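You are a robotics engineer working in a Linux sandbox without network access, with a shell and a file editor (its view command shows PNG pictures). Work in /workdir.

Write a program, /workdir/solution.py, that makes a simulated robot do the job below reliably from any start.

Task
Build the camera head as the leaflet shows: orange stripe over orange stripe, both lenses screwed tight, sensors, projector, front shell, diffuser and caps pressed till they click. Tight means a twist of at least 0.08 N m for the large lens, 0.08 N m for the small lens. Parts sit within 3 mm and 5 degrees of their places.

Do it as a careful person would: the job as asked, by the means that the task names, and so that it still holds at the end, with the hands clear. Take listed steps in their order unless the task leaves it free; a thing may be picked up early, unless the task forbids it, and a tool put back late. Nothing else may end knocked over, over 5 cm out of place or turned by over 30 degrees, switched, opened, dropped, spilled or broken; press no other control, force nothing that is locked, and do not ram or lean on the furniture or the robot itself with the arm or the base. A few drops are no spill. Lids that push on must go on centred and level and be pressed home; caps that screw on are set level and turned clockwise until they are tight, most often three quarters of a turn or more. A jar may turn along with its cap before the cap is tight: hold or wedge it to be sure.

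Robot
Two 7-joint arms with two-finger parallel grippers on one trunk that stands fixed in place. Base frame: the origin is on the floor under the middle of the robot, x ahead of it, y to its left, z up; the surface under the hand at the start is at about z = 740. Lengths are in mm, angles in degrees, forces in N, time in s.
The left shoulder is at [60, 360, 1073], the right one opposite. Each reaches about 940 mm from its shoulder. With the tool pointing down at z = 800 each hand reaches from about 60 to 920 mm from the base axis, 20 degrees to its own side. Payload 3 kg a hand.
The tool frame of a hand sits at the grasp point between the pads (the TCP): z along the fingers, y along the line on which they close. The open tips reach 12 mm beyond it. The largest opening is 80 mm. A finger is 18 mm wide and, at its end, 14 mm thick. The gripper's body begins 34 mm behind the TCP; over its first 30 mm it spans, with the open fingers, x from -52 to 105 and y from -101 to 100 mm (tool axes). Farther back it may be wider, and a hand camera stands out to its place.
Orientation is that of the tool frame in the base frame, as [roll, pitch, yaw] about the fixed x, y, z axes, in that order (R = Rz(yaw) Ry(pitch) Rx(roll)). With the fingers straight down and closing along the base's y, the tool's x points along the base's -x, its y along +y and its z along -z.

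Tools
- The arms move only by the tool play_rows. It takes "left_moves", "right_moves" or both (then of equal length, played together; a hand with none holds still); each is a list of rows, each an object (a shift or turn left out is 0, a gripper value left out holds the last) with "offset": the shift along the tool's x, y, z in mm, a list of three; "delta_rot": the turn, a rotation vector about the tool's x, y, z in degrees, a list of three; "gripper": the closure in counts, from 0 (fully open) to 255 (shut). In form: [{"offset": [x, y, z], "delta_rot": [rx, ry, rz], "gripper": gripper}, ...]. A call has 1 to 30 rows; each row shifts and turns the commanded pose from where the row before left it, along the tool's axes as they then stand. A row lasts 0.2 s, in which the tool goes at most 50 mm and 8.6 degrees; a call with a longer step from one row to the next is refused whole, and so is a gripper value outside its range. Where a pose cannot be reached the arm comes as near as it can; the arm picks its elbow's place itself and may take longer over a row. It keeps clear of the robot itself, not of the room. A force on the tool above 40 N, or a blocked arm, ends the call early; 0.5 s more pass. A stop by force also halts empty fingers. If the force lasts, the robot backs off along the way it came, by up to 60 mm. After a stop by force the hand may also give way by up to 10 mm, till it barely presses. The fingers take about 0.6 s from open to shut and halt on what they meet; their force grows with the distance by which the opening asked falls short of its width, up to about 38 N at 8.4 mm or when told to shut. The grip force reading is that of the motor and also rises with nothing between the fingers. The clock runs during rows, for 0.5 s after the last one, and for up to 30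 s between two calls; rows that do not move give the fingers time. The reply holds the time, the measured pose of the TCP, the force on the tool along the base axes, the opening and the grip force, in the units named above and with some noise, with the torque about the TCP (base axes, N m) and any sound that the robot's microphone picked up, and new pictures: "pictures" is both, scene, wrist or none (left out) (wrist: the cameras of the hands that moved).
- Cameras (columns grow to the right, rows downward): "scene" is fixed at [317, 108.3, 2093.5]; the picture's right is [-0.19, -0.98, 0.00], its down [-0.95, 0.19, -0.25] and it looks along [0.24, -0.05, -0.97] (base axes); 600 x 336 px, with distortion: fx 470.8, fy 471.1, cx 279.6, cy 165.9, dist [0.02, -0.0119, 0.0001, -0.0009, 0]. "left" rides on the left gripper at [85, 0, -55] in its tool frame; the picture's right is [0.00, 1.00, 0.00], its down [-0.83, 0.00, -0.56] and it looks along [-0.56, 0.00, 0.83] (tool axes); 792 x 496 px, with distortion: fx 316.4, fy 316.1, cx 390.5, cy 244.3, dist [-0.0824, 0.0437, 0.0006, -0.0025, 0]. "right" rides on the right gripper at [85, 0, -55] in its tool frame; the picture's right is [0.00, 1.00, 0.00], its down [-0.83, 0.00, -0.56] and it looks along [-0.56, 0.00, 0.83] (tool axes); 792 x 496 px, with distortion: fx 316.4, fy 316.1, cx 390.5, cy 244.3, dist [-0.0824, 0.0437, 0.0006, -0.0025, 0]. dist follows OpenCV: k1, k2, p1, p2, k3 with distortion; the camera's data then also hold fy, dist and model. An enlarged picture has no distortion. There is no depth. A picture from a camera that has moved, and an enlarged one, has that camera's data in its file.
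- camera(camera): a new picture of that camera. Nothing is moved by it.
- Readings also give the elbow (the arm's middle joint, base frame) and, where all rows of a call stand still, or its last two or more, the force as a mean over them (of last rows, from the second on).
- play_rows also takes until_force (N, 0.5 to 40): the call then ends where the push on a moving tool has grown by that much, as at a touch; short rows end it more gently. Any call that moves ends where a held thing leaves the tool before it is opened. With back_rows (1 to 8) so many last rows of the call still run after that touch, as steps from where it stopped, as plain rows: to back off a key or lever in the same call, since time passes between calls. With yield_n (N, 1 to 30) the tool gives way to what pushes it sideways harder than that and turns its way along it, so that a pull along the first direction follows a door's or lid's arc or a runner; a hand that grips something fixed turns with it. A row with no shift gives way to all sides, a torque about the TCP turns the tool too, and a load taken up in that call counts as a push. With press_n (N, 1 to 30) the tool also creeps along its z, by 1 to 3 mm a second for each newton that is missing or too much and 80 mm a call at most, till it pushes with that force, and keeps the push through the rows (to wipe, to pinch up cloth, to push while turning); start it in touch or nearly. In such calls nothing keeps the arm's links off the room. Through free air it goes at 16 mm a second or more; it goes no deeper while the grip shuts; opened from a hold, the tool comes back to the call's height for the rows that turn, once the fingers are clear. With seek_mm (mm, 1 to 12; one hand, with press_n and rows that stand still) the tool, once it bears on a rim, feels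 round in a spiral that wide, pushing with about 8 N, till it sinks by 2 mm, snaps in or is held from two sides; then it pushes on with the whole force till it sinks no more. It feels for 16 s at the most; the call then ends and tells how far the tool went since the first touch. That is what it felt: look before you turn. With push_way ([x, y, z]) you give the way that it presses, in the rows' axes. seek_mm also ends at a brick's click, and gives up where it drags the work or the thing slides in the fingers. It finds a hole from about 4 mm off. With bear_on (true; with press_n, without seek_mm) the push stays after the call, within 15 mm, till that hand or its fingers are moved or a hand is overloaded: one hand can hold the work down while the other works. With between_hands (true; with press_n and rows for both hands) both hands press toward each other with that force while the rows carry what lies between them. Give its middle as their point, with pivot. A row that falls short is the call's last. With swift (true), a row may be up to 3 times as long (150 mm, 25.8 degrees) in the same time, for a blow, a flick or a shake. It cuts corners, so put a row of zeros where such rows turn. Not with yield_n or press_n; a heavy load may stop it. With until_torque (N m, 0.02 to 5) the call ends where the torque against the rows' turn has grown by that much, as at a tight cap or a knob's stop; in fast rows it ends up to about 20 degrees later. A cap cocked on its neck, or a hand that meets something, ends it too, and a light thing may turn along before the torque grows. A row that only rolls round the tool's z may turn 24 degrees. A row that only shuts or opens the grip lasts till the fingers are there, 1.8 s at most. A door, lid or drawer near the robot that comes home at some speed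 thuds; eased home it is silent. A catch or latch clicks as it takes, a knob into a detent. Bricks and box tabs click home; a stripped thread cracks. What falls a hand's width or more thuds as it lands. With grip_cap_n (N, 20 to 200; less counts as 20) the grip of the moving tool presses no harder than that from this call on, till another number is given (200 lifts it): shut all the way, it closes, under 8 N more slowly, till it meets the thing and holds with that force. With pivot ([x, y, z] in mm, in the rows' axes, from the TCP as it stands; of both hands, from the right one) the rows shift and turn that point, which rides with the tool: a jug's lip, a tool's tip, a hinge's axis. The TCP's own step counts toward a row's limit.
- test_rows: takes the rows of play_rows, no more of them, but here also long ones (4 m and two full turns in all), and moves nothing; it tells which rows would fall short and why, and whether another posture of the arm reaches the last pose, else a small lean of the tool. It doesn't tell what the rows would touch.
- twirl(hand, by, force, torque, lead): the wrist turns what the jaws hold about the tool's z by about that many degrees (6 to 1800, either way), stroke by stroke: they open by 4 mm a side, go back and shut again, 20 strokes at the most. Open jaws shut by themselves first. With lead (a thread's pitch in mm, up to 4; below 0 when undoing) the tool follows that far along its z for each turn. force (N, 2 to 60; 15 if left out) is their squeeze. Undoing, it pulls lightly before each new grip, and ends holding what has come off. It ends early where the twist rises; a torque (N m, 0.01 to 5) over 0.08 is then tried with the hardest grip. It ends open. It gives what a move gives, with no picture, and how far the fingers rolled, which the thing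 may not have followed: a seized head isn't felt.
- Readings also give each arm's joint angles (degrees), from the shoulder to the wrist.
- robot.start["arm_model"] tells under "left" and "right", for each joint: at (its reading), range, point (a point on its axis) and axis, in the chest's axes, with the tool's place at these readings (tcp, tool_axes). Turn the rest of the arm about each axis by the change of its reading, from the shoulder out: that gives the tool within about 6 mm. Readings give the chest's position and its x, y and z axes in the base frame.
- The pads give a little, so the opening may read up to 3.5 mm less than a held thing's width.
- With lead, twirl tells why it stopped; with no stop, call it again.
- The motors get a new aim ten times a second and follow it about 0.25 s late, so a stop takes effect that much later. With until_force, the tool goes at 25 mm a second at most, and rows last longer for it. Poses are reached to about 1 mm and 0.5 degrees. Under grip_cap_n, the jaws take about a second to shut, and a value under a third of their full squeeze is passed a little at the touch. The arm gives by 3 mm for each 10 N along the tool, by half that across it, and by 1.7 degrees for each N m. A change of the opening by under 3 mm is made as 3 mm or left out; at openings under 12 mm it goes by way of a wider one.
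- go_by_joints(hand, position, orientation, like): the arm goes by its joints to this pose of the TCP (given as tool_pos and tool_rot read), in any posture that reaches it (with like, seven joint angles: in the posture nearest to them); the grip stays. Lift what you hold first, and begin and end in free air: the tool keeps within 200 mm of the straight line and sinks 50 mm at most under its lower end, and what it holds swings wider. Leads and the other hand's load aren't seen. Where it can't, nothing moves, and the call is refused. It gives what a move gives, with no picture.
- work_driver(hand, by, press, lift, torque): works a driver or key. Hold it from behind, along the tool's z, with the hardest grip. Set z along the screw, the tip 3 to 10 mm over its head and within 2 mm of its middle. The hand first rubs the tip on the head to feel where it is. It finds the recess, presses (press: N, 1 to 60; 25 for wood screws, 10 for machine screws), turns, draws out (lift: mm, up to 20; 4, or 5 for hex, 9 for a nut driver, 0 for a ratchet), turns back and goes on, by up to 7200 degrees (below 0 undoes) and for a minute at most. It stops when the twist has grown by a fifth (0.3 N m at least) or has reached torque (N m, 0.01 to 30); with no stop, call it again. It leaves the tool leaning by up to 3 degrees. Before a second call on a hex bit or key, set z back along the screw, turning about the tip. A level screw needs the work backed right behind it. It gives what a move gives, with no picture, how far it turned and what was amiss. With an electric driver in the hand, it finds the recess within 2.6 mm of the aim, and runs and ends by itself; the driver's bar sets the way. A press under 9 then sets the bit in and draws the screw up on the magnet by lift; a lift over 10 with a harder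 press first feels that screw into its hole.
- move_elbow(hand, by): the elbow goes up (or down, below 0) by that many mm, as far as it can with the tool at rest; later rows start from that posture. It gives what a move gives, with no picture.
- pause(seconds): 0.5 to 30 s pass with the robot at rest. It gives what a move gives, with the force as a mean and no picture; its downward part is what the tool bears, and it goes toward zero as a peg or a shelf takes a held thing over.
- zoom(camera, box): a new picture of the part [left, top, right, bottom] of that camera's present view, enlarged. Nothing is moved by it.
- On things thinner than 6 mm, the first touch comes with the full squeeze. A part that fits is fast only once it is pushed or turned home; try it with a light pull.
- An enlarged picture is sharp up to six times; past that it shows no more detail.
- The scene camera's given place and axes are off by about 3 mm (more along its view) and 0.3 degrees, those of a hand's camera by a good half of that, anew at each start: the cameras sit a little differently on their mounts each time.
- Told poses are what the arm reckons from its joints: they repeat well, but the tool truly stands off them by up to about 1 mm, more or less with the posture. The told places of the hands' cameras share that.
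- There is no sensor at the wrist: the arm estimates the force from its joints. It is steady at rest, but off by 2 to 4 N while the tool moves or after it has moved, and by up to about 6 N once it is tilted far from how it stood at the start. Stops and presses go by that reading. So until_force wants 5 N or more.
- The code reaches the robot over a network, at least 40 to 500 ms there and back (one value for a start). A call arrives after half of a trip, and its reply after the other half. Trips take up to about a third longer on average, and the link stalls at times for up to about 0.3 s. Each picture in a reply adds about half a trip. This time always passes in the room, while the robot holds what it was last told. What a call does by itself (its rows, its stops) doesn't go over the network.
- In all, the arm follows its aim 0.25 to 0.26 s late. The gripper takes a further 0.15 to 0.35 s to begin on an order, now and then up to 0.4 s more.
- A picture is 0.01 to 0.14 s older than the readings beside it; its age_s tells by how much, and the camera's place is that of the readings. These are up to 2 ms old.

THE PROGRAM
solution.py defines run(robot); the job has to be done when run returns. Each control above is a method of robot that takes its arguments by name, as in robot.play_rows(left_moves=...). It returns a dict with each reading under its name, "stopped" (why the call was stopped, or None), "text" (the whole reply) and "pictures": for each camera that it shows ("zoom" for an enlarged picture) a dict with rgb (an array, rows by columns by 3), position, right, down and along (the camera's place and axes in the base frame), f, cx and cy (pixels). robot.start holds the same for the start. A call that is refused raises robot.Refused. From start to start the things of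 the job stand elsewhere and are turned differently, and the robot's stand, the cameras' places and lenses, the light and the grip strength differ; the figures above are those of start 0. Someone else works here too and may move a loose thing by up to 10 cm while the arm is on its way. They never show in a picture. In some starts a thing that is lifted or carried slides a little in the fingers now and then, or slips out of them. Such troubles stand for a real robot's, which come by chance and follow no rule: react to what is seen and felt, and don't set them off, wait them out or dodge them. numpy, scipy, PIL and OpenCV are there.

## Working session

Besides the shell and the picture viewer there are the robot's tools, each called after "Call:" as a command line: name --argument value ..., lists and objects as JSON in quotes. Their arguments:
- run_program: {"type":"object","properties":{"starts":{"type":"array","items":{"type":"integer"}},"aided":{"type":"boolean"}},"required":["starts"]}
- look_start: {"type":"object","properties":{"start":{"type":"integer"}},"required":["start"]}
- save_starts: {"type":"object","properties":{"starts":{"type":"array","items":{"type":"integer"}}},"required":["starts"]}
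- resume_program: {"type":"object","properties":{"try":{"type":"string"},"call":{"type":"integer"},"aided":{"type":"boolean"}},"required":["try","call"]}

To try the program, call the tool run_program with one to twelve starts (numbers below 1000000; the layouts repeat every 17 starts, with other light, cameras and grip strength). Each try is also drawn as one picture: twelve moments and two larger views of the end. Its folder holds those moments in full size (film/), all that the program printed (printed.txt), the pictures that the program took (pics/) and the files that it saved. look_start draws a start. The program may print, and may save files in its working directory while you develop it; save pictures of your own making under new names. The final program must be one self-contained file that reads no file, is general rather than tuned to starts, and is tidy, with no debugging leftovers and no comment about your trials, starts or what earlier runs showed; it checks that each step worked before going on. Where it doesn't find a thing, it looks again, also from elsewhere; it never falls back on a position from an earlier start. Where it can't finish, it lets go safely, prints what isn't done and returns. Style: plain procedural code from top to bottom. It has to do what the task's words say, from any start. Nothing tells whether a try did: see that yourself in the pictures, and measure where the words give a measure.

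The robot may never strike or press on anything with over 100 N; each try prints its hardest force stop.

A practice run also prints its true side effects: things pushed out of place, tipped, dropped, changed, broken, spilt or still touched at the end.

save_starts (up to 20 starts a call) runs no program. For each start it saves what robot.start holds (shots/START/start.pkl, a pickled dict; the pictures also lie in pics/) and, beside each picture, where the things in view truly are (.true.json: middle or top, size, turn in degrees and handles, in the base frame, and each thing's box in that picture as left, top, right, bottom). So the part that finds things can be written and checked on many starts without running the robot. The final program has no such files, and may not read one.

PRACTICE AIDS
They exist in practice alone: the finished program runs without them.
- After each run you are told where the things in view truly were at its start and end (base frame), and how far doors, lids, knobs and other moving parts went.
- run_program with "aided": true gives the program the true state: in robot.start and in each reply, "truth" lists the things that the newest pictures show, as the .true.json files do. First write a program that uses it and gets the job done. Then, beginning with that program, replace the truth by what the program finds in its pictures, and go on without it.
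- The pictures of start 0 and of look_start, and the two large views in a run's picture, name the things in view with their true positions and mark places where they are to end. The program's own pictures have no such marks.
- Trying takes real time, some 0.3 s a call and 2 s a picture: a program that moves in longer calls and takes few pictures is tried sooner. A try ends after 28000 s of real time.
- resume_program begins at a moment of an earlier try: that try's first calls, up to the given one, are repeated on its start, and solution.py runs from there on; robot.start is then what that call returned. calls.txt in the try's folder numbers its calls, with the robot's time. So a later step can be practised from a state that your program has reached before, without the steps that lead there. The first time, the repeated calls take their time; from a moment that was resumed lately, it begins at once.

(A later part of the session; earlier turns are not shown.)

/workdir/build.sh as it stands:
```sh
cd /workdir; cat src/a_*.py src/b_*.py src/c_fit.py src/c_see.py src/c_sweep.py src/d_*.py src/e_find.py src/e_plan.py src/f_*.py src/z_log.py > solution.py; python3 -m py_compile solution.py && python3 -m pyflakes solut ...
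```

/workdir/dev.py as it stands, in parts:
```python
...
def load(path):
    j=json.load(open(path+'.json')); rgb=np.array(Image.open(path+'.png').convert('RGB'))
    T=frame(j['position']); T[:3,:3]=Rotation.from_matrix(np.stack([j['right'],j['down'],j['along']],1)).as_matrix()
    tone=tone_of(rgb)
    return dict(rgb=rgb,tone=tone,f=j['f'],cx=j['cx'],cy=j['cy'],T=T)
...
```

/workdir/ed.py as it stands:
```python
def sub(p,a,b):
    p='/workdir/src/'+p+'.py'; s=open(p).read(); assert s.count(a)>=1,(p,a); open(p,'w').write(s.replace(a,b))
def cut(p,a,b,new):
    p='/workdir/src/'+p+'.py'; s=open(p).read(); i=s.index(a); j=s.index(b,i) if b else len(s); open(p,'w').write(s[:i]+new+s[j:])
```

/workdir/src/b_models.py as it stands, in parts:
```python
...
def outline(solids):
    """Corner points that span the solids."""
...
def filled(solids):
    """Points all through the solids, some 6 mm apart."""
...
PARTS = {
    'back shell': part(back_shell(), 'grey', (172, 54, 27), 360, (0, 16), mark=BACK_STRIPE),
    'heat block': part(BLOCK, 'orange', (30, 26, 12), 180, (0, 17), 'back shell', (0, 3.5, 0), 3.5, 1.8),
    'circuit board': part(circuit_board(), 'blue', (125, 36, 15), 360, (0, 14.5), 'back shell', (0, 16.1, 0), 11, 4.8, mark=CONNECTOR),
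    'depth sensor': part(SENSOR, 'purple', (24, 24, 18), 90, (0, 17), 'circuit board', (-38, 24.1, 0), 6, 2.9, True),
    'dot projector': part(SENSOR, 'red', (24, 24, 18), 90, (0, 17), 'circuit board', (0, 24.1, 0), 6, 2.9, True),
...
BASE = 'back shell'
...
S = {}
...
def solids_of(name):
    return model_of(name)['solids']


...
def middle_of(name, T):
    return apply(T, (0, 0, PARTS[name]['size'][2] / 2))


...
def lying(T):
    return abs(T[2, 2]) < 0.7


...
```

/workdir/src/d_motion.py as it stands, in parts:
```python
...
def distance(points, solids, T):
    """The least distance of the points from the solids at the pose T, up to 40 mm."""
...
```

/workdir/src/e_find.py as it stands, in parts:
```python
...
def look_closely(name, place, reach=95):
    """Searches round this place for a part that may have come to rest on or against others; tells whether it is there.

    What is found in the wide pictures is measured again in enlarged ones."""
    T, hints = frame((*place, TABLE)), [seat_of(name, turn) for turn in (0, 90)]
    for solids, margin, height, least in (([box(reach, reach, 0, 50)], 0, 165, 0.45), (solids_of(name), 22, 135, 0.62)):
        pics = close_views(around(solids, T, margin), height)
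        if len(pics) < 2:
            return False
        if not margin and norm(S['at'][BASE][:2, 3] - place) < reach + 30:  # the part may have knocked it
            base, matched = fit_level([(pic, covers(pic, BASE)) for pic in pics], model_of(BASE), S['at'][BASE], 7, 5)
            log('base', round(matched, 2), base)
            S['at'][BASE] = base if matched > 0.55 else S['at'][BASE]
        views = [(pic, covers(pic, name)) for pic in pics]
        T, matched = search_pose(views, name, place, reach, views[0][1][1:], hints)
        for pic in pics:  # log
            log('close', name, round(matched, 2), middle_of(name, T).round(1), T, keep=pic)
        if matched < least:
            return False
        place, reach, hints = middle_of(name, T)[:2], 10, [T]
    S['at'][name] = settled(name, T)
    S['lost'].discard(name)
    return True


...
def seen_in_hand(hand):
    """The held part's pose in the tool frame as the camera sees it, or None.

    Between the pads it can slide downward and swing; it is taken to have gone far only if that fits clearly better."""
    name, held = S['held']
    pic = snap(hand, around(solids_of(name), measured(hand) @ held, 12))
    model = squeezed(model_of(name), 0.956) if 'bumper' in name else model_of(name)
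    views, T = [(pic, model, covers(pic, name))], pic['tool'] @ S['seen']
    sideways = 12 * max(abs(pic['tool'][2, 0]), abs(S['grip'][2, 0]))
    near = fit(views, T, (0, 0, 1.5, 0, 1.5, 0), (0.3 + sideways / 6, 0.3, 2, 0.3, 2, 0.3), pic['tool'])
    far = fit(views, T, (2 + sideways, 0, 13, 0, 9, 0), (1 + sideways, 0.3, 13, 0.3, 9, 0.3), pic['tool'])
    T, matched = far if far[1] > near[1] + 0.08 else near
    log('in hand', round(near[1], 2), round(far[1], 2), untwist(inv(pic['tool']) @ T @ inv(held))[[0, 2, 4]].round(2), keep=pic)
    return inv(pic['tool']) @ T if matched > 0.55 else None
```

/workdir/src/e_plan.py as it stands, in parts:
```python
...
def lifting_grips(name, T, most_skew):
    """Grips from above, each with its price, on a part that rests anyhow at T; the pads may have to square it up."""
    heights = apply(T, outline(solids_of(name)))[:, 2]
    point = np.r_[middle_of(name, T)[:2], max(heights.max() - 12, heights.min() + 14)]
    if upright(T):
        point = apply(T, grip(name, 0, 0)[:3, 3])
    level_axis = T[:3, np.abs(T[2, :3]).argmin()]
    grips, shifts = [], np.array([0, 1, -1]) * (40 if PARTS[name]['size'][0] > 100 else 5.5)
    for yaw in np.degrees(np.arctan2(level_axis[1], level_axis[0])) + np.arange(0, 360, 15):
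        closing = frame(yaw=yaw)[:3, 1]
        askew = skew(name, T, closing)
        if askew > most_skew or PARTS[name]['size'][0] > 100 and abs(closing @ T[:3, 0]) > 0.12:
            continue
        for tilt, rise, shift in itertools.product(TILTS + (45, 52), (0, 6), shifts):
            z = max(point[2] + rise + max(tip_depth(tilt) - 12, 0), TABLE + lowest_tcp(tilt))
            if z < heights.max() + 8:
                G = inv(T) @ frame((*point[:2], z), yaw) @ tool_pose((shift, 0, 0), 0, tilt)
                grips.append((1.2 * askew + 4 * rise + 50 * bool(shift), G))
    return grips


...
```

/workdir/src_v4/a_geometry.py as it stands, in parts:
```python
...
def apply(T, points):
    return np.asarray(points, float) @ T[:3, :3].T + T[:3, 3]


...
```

```bash
cd /workdir && cat > /tmp/e.py <<'EOF'
from ed import *
sub('e_find', "0, 165, 0.45)", "0, 165, 0.42)")
sub('e_find', "T, matched = far if far[1] > near[1] + 0.08 else near", "T, matched = far if near[1] < min(far[1] - 0.08, 0.84) else near")
sub('e_plan', "(45, 52), (0, 6), shifts)", "(45, 52), (0, 3, 6), shifts)")
EOF
PYTHONPATH=/workdir python3 /tmp/e.py; sh build.sh
python3 - <<'EOF'
import sys
sys.argv=['x']; __name__='lib'
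exec(open('/workdir/k.py').read())
L=pickle.load(open('layouts.pkl','rb'))
S['fitted']=[BASE]
for n in PARTS:
    P=np.array([middle_of(n,at[n])[:2] for at,_ in L.values()]); 
    print(n.ljust(14),P.min(0).round(),P.max(0).round(),P.mean(0).round(),P.std(0).round(),'lying',sum(lying(at[n]) for at,_ in L.values()))
for st,(at,P) in L.items():
    gaps=sorted((round(distance(apply(at[a],filled(solids_of(a))),solids_of(b),at[b])),a[:7],b[:7]) for a,b in itertools.combinations(at,2))
    foot=P[P[:,2]<741]
    lg=min((round(KDTree(foot[:,:2]).query(apply(T,outline(solids_of(n)))[:,:2])[0].min()),n) for n,T in at.items())
    print(st,gaps[:2],lg,foot[:45][[0,22,44],:2].round().tolist())
EOF
```

```text
back shell     [ 541. -167.] [719.  59.] [639. -66.] [45. 69.] lying 0
heat block     [ 421. -176.] [871. 471.] [614.  79.] [116. 167.] lying 0
circuit board  [ 376. -196.] [786. 416.] [557. 143.] [110. 153.] lying 0
depth sensor   [616. -58.] [791. 183.] [731.  56.] [41. 70.] lying 0
dot projector  [614. -10.] [859. 268.] [739. 154.] [83. 72.] lying 0
colour sensor  [615. 102.] [890. 366.] [749. 249.] [71. 75.] lying 0
front shell    [ 490. -449.] [ 601. -103.] [ 529. -287.] [40. 97.] lying 0
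first bumper   [ 468. -223.] [764. 351.] [630. 116.] [ 89. 170.] lying 0
second bumper  [ 426. -202.] [833. 353.] [589.  73.] [101. 158.] lying 0
small lens     [ 544. -362.] [740. -65.] [ 650. -261.] [53. 71.] lying 4
large lens     [ 544. -274.] [804.  -1.] [ 673. -160.] [71. 80.] lying 0
diffuser       [ 585. -405.] [ 816. -203.] [ 688. -309.] [68. 64.] lying 0
large cap      [ 654. -308.] [805.  14.] [ 739. -183.] [48. 88.] lying 0
small cap      [ 625. -379.] [ 820. -133.] [ 763. -274.] [48. 70.] lying 0
0 [(26, 'circuit', 'depth s'), (27, 'diffuse', 'small l')] (82, 'large cap') [[896.0, -148.0], [898.0, 67.0], [900.0, 283.0]]
1 [(30, 'heat bl', 'dot pro'), (31, 'large l', 'back sh')] (36, 'depth sensor') [[805.0, -148.0], [809.0, 66.0], [813.0, 279.0]]
2 [(21, 'back sh', 'first b'), (30, 'depth s', 'colour ')] (31, 'diffuser') [[854.0, -309.0], [858.0, -96.0], [862.0, 118.0]]
3 [(30, 'large c', 'diffuse'), (35, 'first b', 'large l')] (31, 'small cap') [[838.0, -299.0], [820.0, -88.0], [801.0, 123.0]]
4 [(24, 'large l', 'second '), (34, 'depth s', 'dot pro')] (19, 'depth sensor') [[820.0, -377.0], [822.0, -163.0], [824.0, 51.0]]
5 [(23, 'small c', 'large c'), (31, 'heat bl', 'back sh')] (100, 'large cap') [[836.0, -298.0], [834.0, -84.0], [832.0, 130.0]]
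6 [(27, 'colour ', 'dot pro'), (29, 'depth s', 'back sh')] (41, 'large lens') [[851.0, -184.0], [875.0, 27.0], [899.0, 238.0]]
7 [(25, 'depth s', 'large c'), (30, 'small c', 'large l')] (37, 'large cap') [[859.0, -454.0], [842.0, -240.0], [825.0, -26.0]]
9 [(27, 'second ', 'back sh'), (30, 'diffuse', 'small l')] (45, 'small cap') [[873.0, -264.0], [885.0, -52.0], [896.0, 160.0]]
10 [(24, 'small l', 'large l'), (26, 'back sh', 'depth s')] (49, 'small cap') [[840.0, -254.0], [829.0, -38.0], [818.0, 178.0]]
11 [(24, 'circuit', 'large c'), (29, 'second ', 'heat bl')] (58, 'circuit board') [[905.0, -328.0], [881.0, -117.0], [857.0, 93.0]]
12 [(25, 'diffuse', 'front s'), (27, 'back sh', 'large c')] (52, 'small cap') [[770.0, -434.0], [814.0, -220.0], [857.0, -7.0]]
13 [(22, 'small l', 'diffuse'), (26, 'large c', 'large l')] (21, 'small cap') [[788.0, -347.0], [834.0, -140.0], [880.0, 67.0]]
14 [(29, 'first b', 'large c'), (38, 'back sh', 'dot pro')] (39, 'large cap') [[809.0, -244.0], [831.0, -30.0], [854.0, 184.0]]
15 [(29, 'diffuse', 'small l'), (32, 'back sh', 'large c')] (77, 'small cap') [[868.0, -242.0], [861.0, -30.0], [853.0, 183.0]]
16 [(28, 'back sh', 'large l'), (28, 'first b', 'second ')] (33, 'dot projector') [[867.0, -105.0], [872.0, 105.0], [878.0, 315.0]]
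```

```bash
cd /workdir && ls && wc -l src/*.py solution.py && cat build.sh
```

```text
__pycache__
an.py
bs.py
build.sh
build_drop.sh
cams.py
core.py
d0.py
d1.py
d2.py
d3.py
d4.py
d5.py
d6.py
dev.py
drops.py
e1.py
e2.py
e3.py
e4.py
e5.py
ed.py
eg.py
eg2.py
f1.py
f2.py
f3.py
head.py
k.py
k2.py
k3.py
k4.py
k5.py
k6.py
lastpics.py
layouts.pkl
lib0.py
m1.py
m2.py
m3.py
m4.py
mont.py
o1.txt
off.py
p1.py
p2.py
parts0.py
pics
pl.py
r.py
reg.py
reg2.py
regs.py
res.sh
rg3.py
runs
shots
solution.py
src
src_old
src_v1
src_v2
src_v3
src_v4
st.py
start0
sw.py
sw2.py
t141.py
t166.py
t167.py
t_cal.py
tab.py
tab.txt
tc.py
tc2.py
tri.py
x_bump.py
x_common.py
x_fit.py
x_flip.py
x_hand.py
x_resume.py
x_settle.py
x_survey.py
x_tight.py
zt.py
    79 src/a_geometry.py
   303 src/b_models.py
   165 src/c_fit.py
   249 src/c_see.py
    90 src/c_sweep.py
   258 src/d_motion.py
   171 src/e_find.py
   203 src/e_plan.py
   479 src/f_task.py
    35 src/y_drop.py
    21 src/z_log.py
  2018 solution.py
  4071 total
cd /workdir; cat src/a_*.py src/b_*.py src/c_fit.py src/c_see.py src/c_sweep.py src/d_*.py src/e_find.py src/e_plan.py src/f_*.py src/z_log.py > solution.py; python3 -m py_compile solution.py && python3 -m pyflakes solution.py 2>/dev/null | head
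```

```bash
cd /workdir && cat src/a_geometry.py src/b_models.py
```

```text
"""Builds the camera head: finds the parts with the hand cameras, then fits them in the leaflet's order.

Poses are 4 x 4 matrices, lengths mm, angles degrees. A part's frame lies under its middle, z up.
"""
import itertools

import cv2
import numpy as np
from scipy.optimize import linear_sum_assignment
from scipy.spatial import KDTree
from scipy.spatial.transform import Rotation

TABLE = 740.0

# ---------------------------------------------------------------- poses

X, Y, Z = np.eye(3)
inv = np.linalg.inv
norm = np.linalg.norm


def frame(p=(0, 0, 0), yaw=0.0, pitch=0.0):
    T = np.eye(4)
    T[:3, :3] = Rotation.from_euler('yz', [pitch, yaw], degrees=True).as_matrix()
    T[:3, 3] = p
    return T


def twist(d):
    """The pose for a shift d[:3] and a rotation vector d[3:]."""
    T = np.eye(4)
    T[:3, :3] = Rotation.from_rotvec(np.radians(d[3:])).as_matrix()
    T[:3, 3] = d[:3]
    return T


def untwist(T):
    return np.r_[T[:3, 3], np.degrees(Rotation.from_matrix(T[:3, :3]).as_rotvec())]


def apply(T, points):
    return np.asarray(points, float) @ T[:3, :3].T + T[:3, 3]


def unit(v):
    return v / np.maximum(norm(v, axis=-1, keepdims=True), 1e-9)


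def wrap(angle, period=360.0):
    return (angle + period / 2) % period - period / 2


def yaw_of(T):
    """The turn about the vertical, read from the y axis, which stays level when a pose is pitched."""
    return np.degrees(np.arctan2(-T[0, 1], T[1, 1]))


def lean_of(T):
    return np.degrees(np.arccos(np.clip(T[2, 2], -1, 1)))


def raised(T, dz):
    return frame((0, 0, dz)) @ T


def at_height(T, z):
    return raised(T, z - T[2, 3])


def tool_pose(p, yaw=0.0, tilt=0.0):
    """Fingers down; at yaw 0 the camera is on the robot's side, and a positive tilt lifts it."""
    return frame(p, yaw, 180 + tilt)


def tilt_of(T):
    level = inv(frame(yaw=yaw_of(T))) @ T
    return np.degrees(np.arctan2(-level[0, 2], -level[2, 2]))


# ---------------------------------------------------------------- shapes of the parts


def line(p, q, n1, n2, r=0.0, n=10):
    """Samples of an edge between two faces with the normals n1 and n2, rounded by r."""
    p, q = np.array(p, float), np.array(q, float)
    s = np.linspace(0.08, 0.92, n)[:, None]
    one = np.ones((n, 1))
    return np.hstack([p + s * (q - p) - r * (n1 + n2), one * unit(q - p), one * n1, one * n2, one * r])


def rect(hx, hy, z, face=1, side=1, r=0.0, at=(0, 0), n=(10, 10)):
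    """A level rectangle on a top (face 1) or bottom (-1): a block's rim (side 1), a pocket's (-1) or a mark (0)."""
    x, y = at
    up = face * Z
    out = []
    for s in (-1, 1):
        out.append(line((x - hx, y + s * hy, z), (x + hx, y + s * hy, z), s * side * Y if side else up, up, r, n[0]))
        out.append(line((x + s * hx, y - hy, z), (x + s * hx, y + hy, z), s * side * X if side else up, up, r, n[1]))
    return np.vstack(out)


def posts(hx, hy, z0, z1, r=0.0, at=(0, 0), n=6):
    x, y = at
    return np.vstack([line((x + a * hx, y + b * hy, z0), (x + a * hx, y + b * hy, z1), a * X, b * Y, r, n)
                      for a in (-1, 1) for b in (-1, 1)])


def cuboid(hx, hy, z0, z1, r=0.0, n=(12, 12)):
    return np.vstack([rect(hx, hy, z1, r=r, n=n), rect(hx, hy, z0, -1, r=r, n=n), posts(hx, hy, z0, z1, r, n=8)])


def ring(radius, z, face=1, side=1, r=0.0, at=(0, 0), n=40):
    a = np.linspace(0, 2 * np.pi, n, endpoint=False)
    out = np.stack([np.cos(a), np.sin(a), 0 * a], 1)
    up = np.ones((n, 1)) * face * Z
    n1 = side * out if side else up
    return np.hstack([np.r_[at, z] + radius * out - r * (n1 + up), np.cross(Z, out), n1, up, np.full((n, 1), r)])


def box(hx, hy, z0, z1, at=(0, 0)):
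    return [at[0], at[1], hx, hy, z0, z1, 0]


def drum(radius, z0, z1, at=(0, 0)):
    return [at[0], at[1], radius, radius, z0, z1, 1]


def shape(solids, edges):
    return {'solids': np.array(solids, float), 'edges': np.vstack(edges)}


def moved(model, T):
    """The model shifted, and turned by a half turn or not at all."""
    solids, edges = model['solids'].copy(), model['edges'].copy()
    solids[:, :2] = solids[:, :2] @ T[:2, :2].T + T[:2, 3]
    solids[:, 4:6] += T[2, 3]
    edges[:, :12] = (edges[:, :12].reshape(-1, 3) @ T[:3, :3].T).reshape(-1, 12)
    edges[:, :3] += T[:3, 3]
    return {'solids': solids, 'edges': edges}


def squeezed(model, share):
    """The model made narrower along its y, as rubber is in a grip."""
    solids, edges = model['solids'].copy(), model['edges'].copy()
    solids[:, [1, 3]] *= share
    edges[:, 1] *= share
    return {'solids': solids, 'edges': edges}


def back_shell():
    solids = [box(85.7, 24.7, 0, 2.9)]
    edges = [rect(69.5, 26.8, 13.3, n=(24, 10)), rect(69.5, 26.8, 0, -1, n=(24, 1)), posts(69.5, 26.8, 0, 13.3, n=4),
             rect(63.5, 20.45, 19.6, side=-1, n=(24, 10)), rect(15.7, 13.7, 7, side=-1),
             rect(85.7, 24.7, 2.9, r=0.9, n=(60, 12)), rect(85.7, 24.7, 0, -1, r=0.9, n=(60, 12))]
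    for s in (-1, 1):
        solids += [box(69.5, 3.2, 0, 13.3, (0, s * 23.6)), box(9.4, 26.8, 0, 13.3, (s * 60.1, 0)),
                   box(65.1, 1, 0, 19.6, (0, s * 21.45)), box(1, 22.05, 0, 19.6, (s * 64.5, 0)),
                   box(6.5, 20.5, 0, 15, (s * 57.2, 0)), drum(2.5, 16, 25, (s * 57, -10)),
                   box(1.5, 10, 3, 12.3, (s * 74.9, 0))]
        edges += [line((s * 50.7, -20, 15), (s * 50.7, 20, 15), -s * X, Z), ring(1.5, 26.7, side=0, at=(s * 57, -10), n=10)]
    return shape(solids, edges)


def circuit_board():
    solids = [box(62.5, 18, 0, 7.9)]
    edges = [rect(62.5, 18, 7.9, n=(30, 12)), rect(62.5, 18, 0, -1, n=(24, 12))]
    edges += [ring(3, 7.9, side=-1, at=(x, -10), n=12) for x in (-57, 57)]
    for x, hx, hy in ((-38, 9, 3), (0, 4, 6), (38, 7, 4.5)):
        solids.append(box(hx, hy, 7.9, 14, (x, 0)))
        edges += [rect(hx, hy, 7.9, -1, at=(x, 0), n=(6, 6)), posts(hx, hy, 7.9, 14, at=(x, 0), n=3),
                  rect(hx - 1, hy - 1, 15, at=(x, 0), n=(5, 5))]
    return shape(solids, edges)


def front_shell():
    solids = [box(69.6, 26.9, 0, 36.3)] + [box(1.5, 10, 0, 29, (x, 0)) for x in (-74.9, 74.9)]
    edges = [rect(69.6, 26.9, 36.3, n=(30, 14)), rect(69.5, 26.8, 0, -1, r=0.6, n=(24, 12)), posts(69.5, 26.8, 0, 34, 0.6),
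             rect(2.6, 26.8, 36.3, side=0, at=(-59.5, 0), n=(1, 10))]
    edges += [ring(r, 36.3, side=-1, at=(x, 0), n=24) for x, r in ((-38, 9.55), (0, 6.2), (38, 7.55))]
    edges += [posts(1.5, 10, 0, 28, at=(x, 0), n=8) for x in (-74.9, 74.9)]
    return shape(solids, edges)


def end_bumper():
    """A block with a T-slot all along its face toward -x."""
    top = 43.7
    body = cuboid(7.75, 25, 0, top, 0.6, (7, 22))
    solids, edges = [box(4.42, 25, 0, top, (3.33, 0))], [body[(body[:, 0] > 0) | (np.abs(body[:, 1]) > 6)]]
    for s in (-1, 1):
        solids += [box(3.33, 7.25, 0, top, (-4.42, s * 17.75)), box(1.33, 2.45, 0, top, (-6.42, s * 8.05))]
        edges.append(line((-7.75, s * 5.6, 0), (-7.75, s * 5.6, top), -X, -s * Y, 0.6))
        for z, up in ((0, -Z), (top, Z)):
            edges += [line((-1.1, 0, z), (-1.1, s * 10.5, z), -X, up, 0.5, 5),
                      line((-5.1, s * 10.5, z), (-1.1, s * 10.5, z), -s * Y, up, 0.5, 4),
                      line((-5.1, s * 10.5, z), (-5.1, s * 5.6, z), X, up, 0.5, 4),
                      line((-7.75, s * 5.6, z), (-5.1, s * 5.6, z), -s * Y, up, 0.5, 3)]
    return shape(solids, edges)


def lens(radius, top, thread):
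    knurl = np.vstack([ring(radius - 0.2, z, n=30) for z in (9, top - 9)])
    knurl[:, 9:12] = knurl[:, 6:9]
    return shape([drum(radius, 6.3, top - 1), drum(thread, 0, 6.3)],
                 [ring(radius, top + 0.2, r=1.3), ring(radius, 6.3, -1, r=0.6), ring(radius - 2.55, top + 0.2, side=-1),
                  ring(thread, 0, -1, r=0.8, n=30), ring(thread, 6.3, -1, n=30), knurl])


def lens_cap(radius):
    return shape([drum(radius - 0.05, 0.7, 11.5)],
                 [ring(radius - 0.7, 12.3, n=56), ring(radius - 0.3, 0.3, -1, n=56), ring(radius - 2.7, 0, -1, -1, n=56)])


def finger_pads(gap):
    """The edges of the two pads that the hand's own camera sees, in the tool frame."""
    edges = []
    for s in (-1, 1):
        g = gap / 2
        edges += [line((-8.75, s * (g + 1.5), -6), (-8.75, s * (g + 7.6), -6), -X, -Z, n=14),
                  line((8.75, s * (g + 1.5), 9.07), (8.75, s * (g + 11.3), 9.07), X, Z, n=14),
                  line((-8.75, s * (g + 8.15), -6), (8.75, s * (g + 8.15), -6), -Z, -Z, n=14),
                  line((8.75, s * (g + 9.33), -6), (8.75, s * (g + 9.33), 9.07), X, X, n=14),
                  line((8.75, s * (g + 1.5), -6), (8.75, s * (g + 8.15), -6), X, -Z, n=6)]
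    return shape([box(1, 1, -200, -199)], edges)


def hand_solids(gap):
    """Fingers and palm in the tool frame, as far as they hide things from the hand's camera."""
    solids = [box(21, 101, -100, -34)]
    for s in (-1, 1):
        g = gap / 2
        solids += [box(9, 7, -6, 12, (0, s * (g + 7.3))), box(10, 6, -16, -6, (0, s * (g + 13.5))),
                   box(10.5, 7, -25, -16, (0, s * (g + 17))), box(10.5, 6, -34, -25, (0, s * (g + 21)))]
    return np.array(solids, float)


SENSOR = shape([box(12, 12, 0, 15), drum(7.5, 15, 18)], [cuboid(12, 12, 0, 15.1, 1.1), ring(7.5, 18.1), ring(7.5, 15.1, -1)])
BLOCK = shape([box(15, 13, 1, 11)], [rect(15, 13, 11), rect(15, 13, 1.2, -1), posts(15, 13, 1, 11), rect(14, 12, 12.1, side=0)])
DIFFUSER = shape([drum(8.95, 4.4, 14), drum(5.55, 0, 4.4)],
                 [ring(8.95, 14.3), ring(8.95, 4.4, -1), ring(8, 15.2, side=0), ring(5.55, 0, -1, r=0.9, n=24)])


def outline(solids):
    """Corner points that span the solids."""
    points = []
    for x, y, hx, hy, z0, z1, is_round in solids:
        a = np.radians(np.arange(0, 360, 22.5) if is_round else np.arange(45, 360, 90))
        xy = np.stack([hx * np.cos(a), hy * np.sin(a)], 1) * (1 if is_round else np.sqrt(2)) + (x, y)
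        points += [np.c_[xy, np.full(len(xy), z)] for z in (z0, z1)]
    return np.vstack(points)


def filled(solids):
    """Points all through the solids, some 6 mm apart."""
    points = []
    for x, y, hx, hy, z0, z1, is_round in solids:
        axes = [np.linspace(a, b, int((b - a) / 7) + 2) for a, b in ((-hx, hx), (-hy, hy), (z0, z1))]
        grid = np.array(list(itertools.product(*axes)))
        if is_round:
            grid[:, :2] *= hx / np.maximum(norm(grid[:, :2], axis=1, keepdims=True), hx)
        points.append(grid + (x, y, 0))
    return np.vstack(points)


def part(model, colour, size, turn, grip, base=None, seat=(0, 0, 0), rim=0.0, entered=0.0, clicks=False, mark=None):
    """size: length, width, height; turn: the least turn that leaves its looks the same (0: round); grip: x and z of
    where the TCP takes it; base: the part that takes it up; seat: x, z and yaw of its place in the back shell;
    rim: how far above its seat it strikes that part if it is out of line; entered: below what height it has surely
    gone in; mark: the colour and the place of what tells its ends apart."""
    return {'model': model, 'colour': colour, 'size': size, 'turn': turn, 'grip': grip, 'base': base, 'rim': rim,
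            'seat': frame((seat[0], 0, seat[1]), seat[2]), 'entered': entered, 'clicks': clicks, 'mark': mark}


BACK_STRIPE = 'orange', box(6, 28, 2, 14, (-57, 0))
FRONT_STRIPE = 'orange', box(4, 27, 36, 36.3, (-59.5, 0))
CONNECTOR = 'purple', box(9, 3, 8, 15, (-38, 0))
SLOT = 'dark', box(1.5, 9, 43.6, 43.7, (-3.1, 0))

PARTS = {
    'back shell': part(back_shell(), 'grey', (172, 54, 27), 360, (0, 16), mark=BACK_STRIPE),
    'heat block': part(BLOCK, 'orange', (30, 26, 12), 180, (0, 17), 'back shell', (0, 3.5, 0), 3.5, 1.8),
    'circuit board': part(circuit_board(), 'blue', (125, 36, 15), 360, (0, 14.5), 'back shell', (0, 16.1, 0), 11, 4.8, mark=CONNECTOR),
    'depth sensor': part(SENSOR, 'purple', (24, 24, 18), 90, (0, 17), 'circuit board', (-38, 24.1, 0), 6, 2.9, True),
    'dot projector': part(SENSOR, 'red', (24, 24, 18), 90, (0, 17), 'circuit board', (0, 24.1, 0), 6, 2.9, True),
    'colour sensor': part(SENSOR, 'yellow', (24, 24, 18), 90, (0, 17), 'circuit board', (38, 24.1, 0), 6, 2.9, True),
    'front shell': part(front_shell(), 'grey', (153, 54, 36), 360, (0, 27), 'back shell', (0, 13.7, 0), 7, 3.2, True, FRONT_STRIPE),
    'first bumper': part(end_bumper(), 'blue', (16, 50, 44), 360, (2.7, 37), 'front shell', (-78, 3, 180), 41, 33, mark=SLOT),
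    'second bumper': part(end_bumper(), 'blue', (16, 50, 44), 360, (2.7, 37), 'front shell', (78, 3, 0), 41, 33, mark=SLOT),
    'small lens': part(lens(12, 30, 7), 'silver', (24, 24, 30), 0, (0, 23), 'front shell', (38, 44, 0), 6, 5),
    'large lens': part(lens(14.97, 36, 9), 'black', (30, 30, 36), 0, (0, 27), 'front shell', (-38, 44, 0), 6, 5),
    'diffuser': part(DIFFUSER, 'red', (18, 18, 15), 0, (0, 18), 'front shell', (0, 46, 0), 4.4, 2.7, True),
    'large cap': part(lens_cap(18), 'black', (36, 36, 12), 0, (0, 14), 'large lens', (-38, 74, 0), 6, 3.2, True),
    'small cap': part(lens_cap(15), 'black', (30, 30, 12), 0, (0, 14), 'small lens', (38, 68, 0), 6, 3.2, True),
}
BASE = 'back shell'

# What the program knows as it goes; run() sets it up.
S = {}


def model_of(name):
    """The part's shape; the back shell's is that of all that has been built on it."""
    if name != BASE:
        return PARTS[name]['model']
    models = [moved(PARTS[n]['model'], PARTS[n]['seat']) for n in S['fitted']]
    return shape(np.vstack([m['solids'] for m in models]), [m['edges'] for m in models])


def solids_of(name):
    return model_of(name)['solids']


def seat_of(name, turn=0):
    return S['at'][BASE] @ PARTS[name]['seat'] @ frame(yaw=turn)


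def middle_of(name, T):
    return apply(T, (0, 0, PARTS[name]['size'][2] / 2))


def turned_about_middle(name, T, turn):
    middle = middle_of(name, frame())
    return T @ twist(np.r_[middle, turn]) @ frame(-middle)


def upright(T):
    return T[2, 2] > 0.7


def lying(T):
    return abs(T[2, 2]) < 0.7


def nearest_face(name, direction):
    """The normal of the part's face, or of its round side, that is nearest to this direction in its own frame."""
    if PARTS[name]['turn'] == 0 and abs(direction[2]) < 0.707:
        return unit(direction * (1, 1, 0))
    return np.sign(direction) * np.eye(3)[np.abs(direction).argmax()]


def squared(name, T, direction):
    """The pose T turned about the part's middle till its nearest face looks in this direction."""
    local = direction @ T[:3, :3]
    axis = np.cross(nearest_face(name, local), local)
    return turned_about_middle(name, T, unit(axis) * np.degrees(np.arcsin(norm(axis))))


def skew(name, T, direction):
    """By how many degrees the part's nearest face misses this direction."""
    return norm(untwist(inv(T) @ squared(name, T, direction))[3:])


def thickness(name, direction):
    return PARTS[name]['size'][np.abs(nearest_face(name, direction)).argmax()]


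def resting(name, T):
    """The part turned about as at T and resting on the level z = 0, with its middle over the origin."""
    T = squared(name, T, Z)
    return frame(thickness(name, T[2, :3]) / 2 * Z - middle_of(name, T)) @ T


def settled(name, T):
    """The measured pose T made level if it nearly is, and put on the table if it is near it."""
    if PARTS[name]['turn'] > 90 and T[2, 2] < -0.7:  # a bumper is the same both ways up, the heat block nearly
        T = turned_about_middle(name, T, 180 * X)
    if skew(name, T, Z) > 5:
        return T
    on_table = frame((*middle_of(name, T)[:2], TABLE)) @ resting(name, T)
    return on_table if middle_of(name, T)[2] < middle_of(name, on_table)[2] + 2.8 else squared(name, T, Z)


def is_level(name, T):
    return skew(name, T, Z) < 1


def on_table(name, T):
    return is_level(name, T) and middle_of(name, T)[2] < TABLE + thickness(name, T[2, :3]) / 2 + 1.5


def reversed_pose(name, T):
    """The pose with the same outline as T: end for end for a long part, top for bottom for a round or square one."""
    return turned_about_middle(name, T, 180 * (Z if PARTS[name]['turn'] > 90 else X))
```

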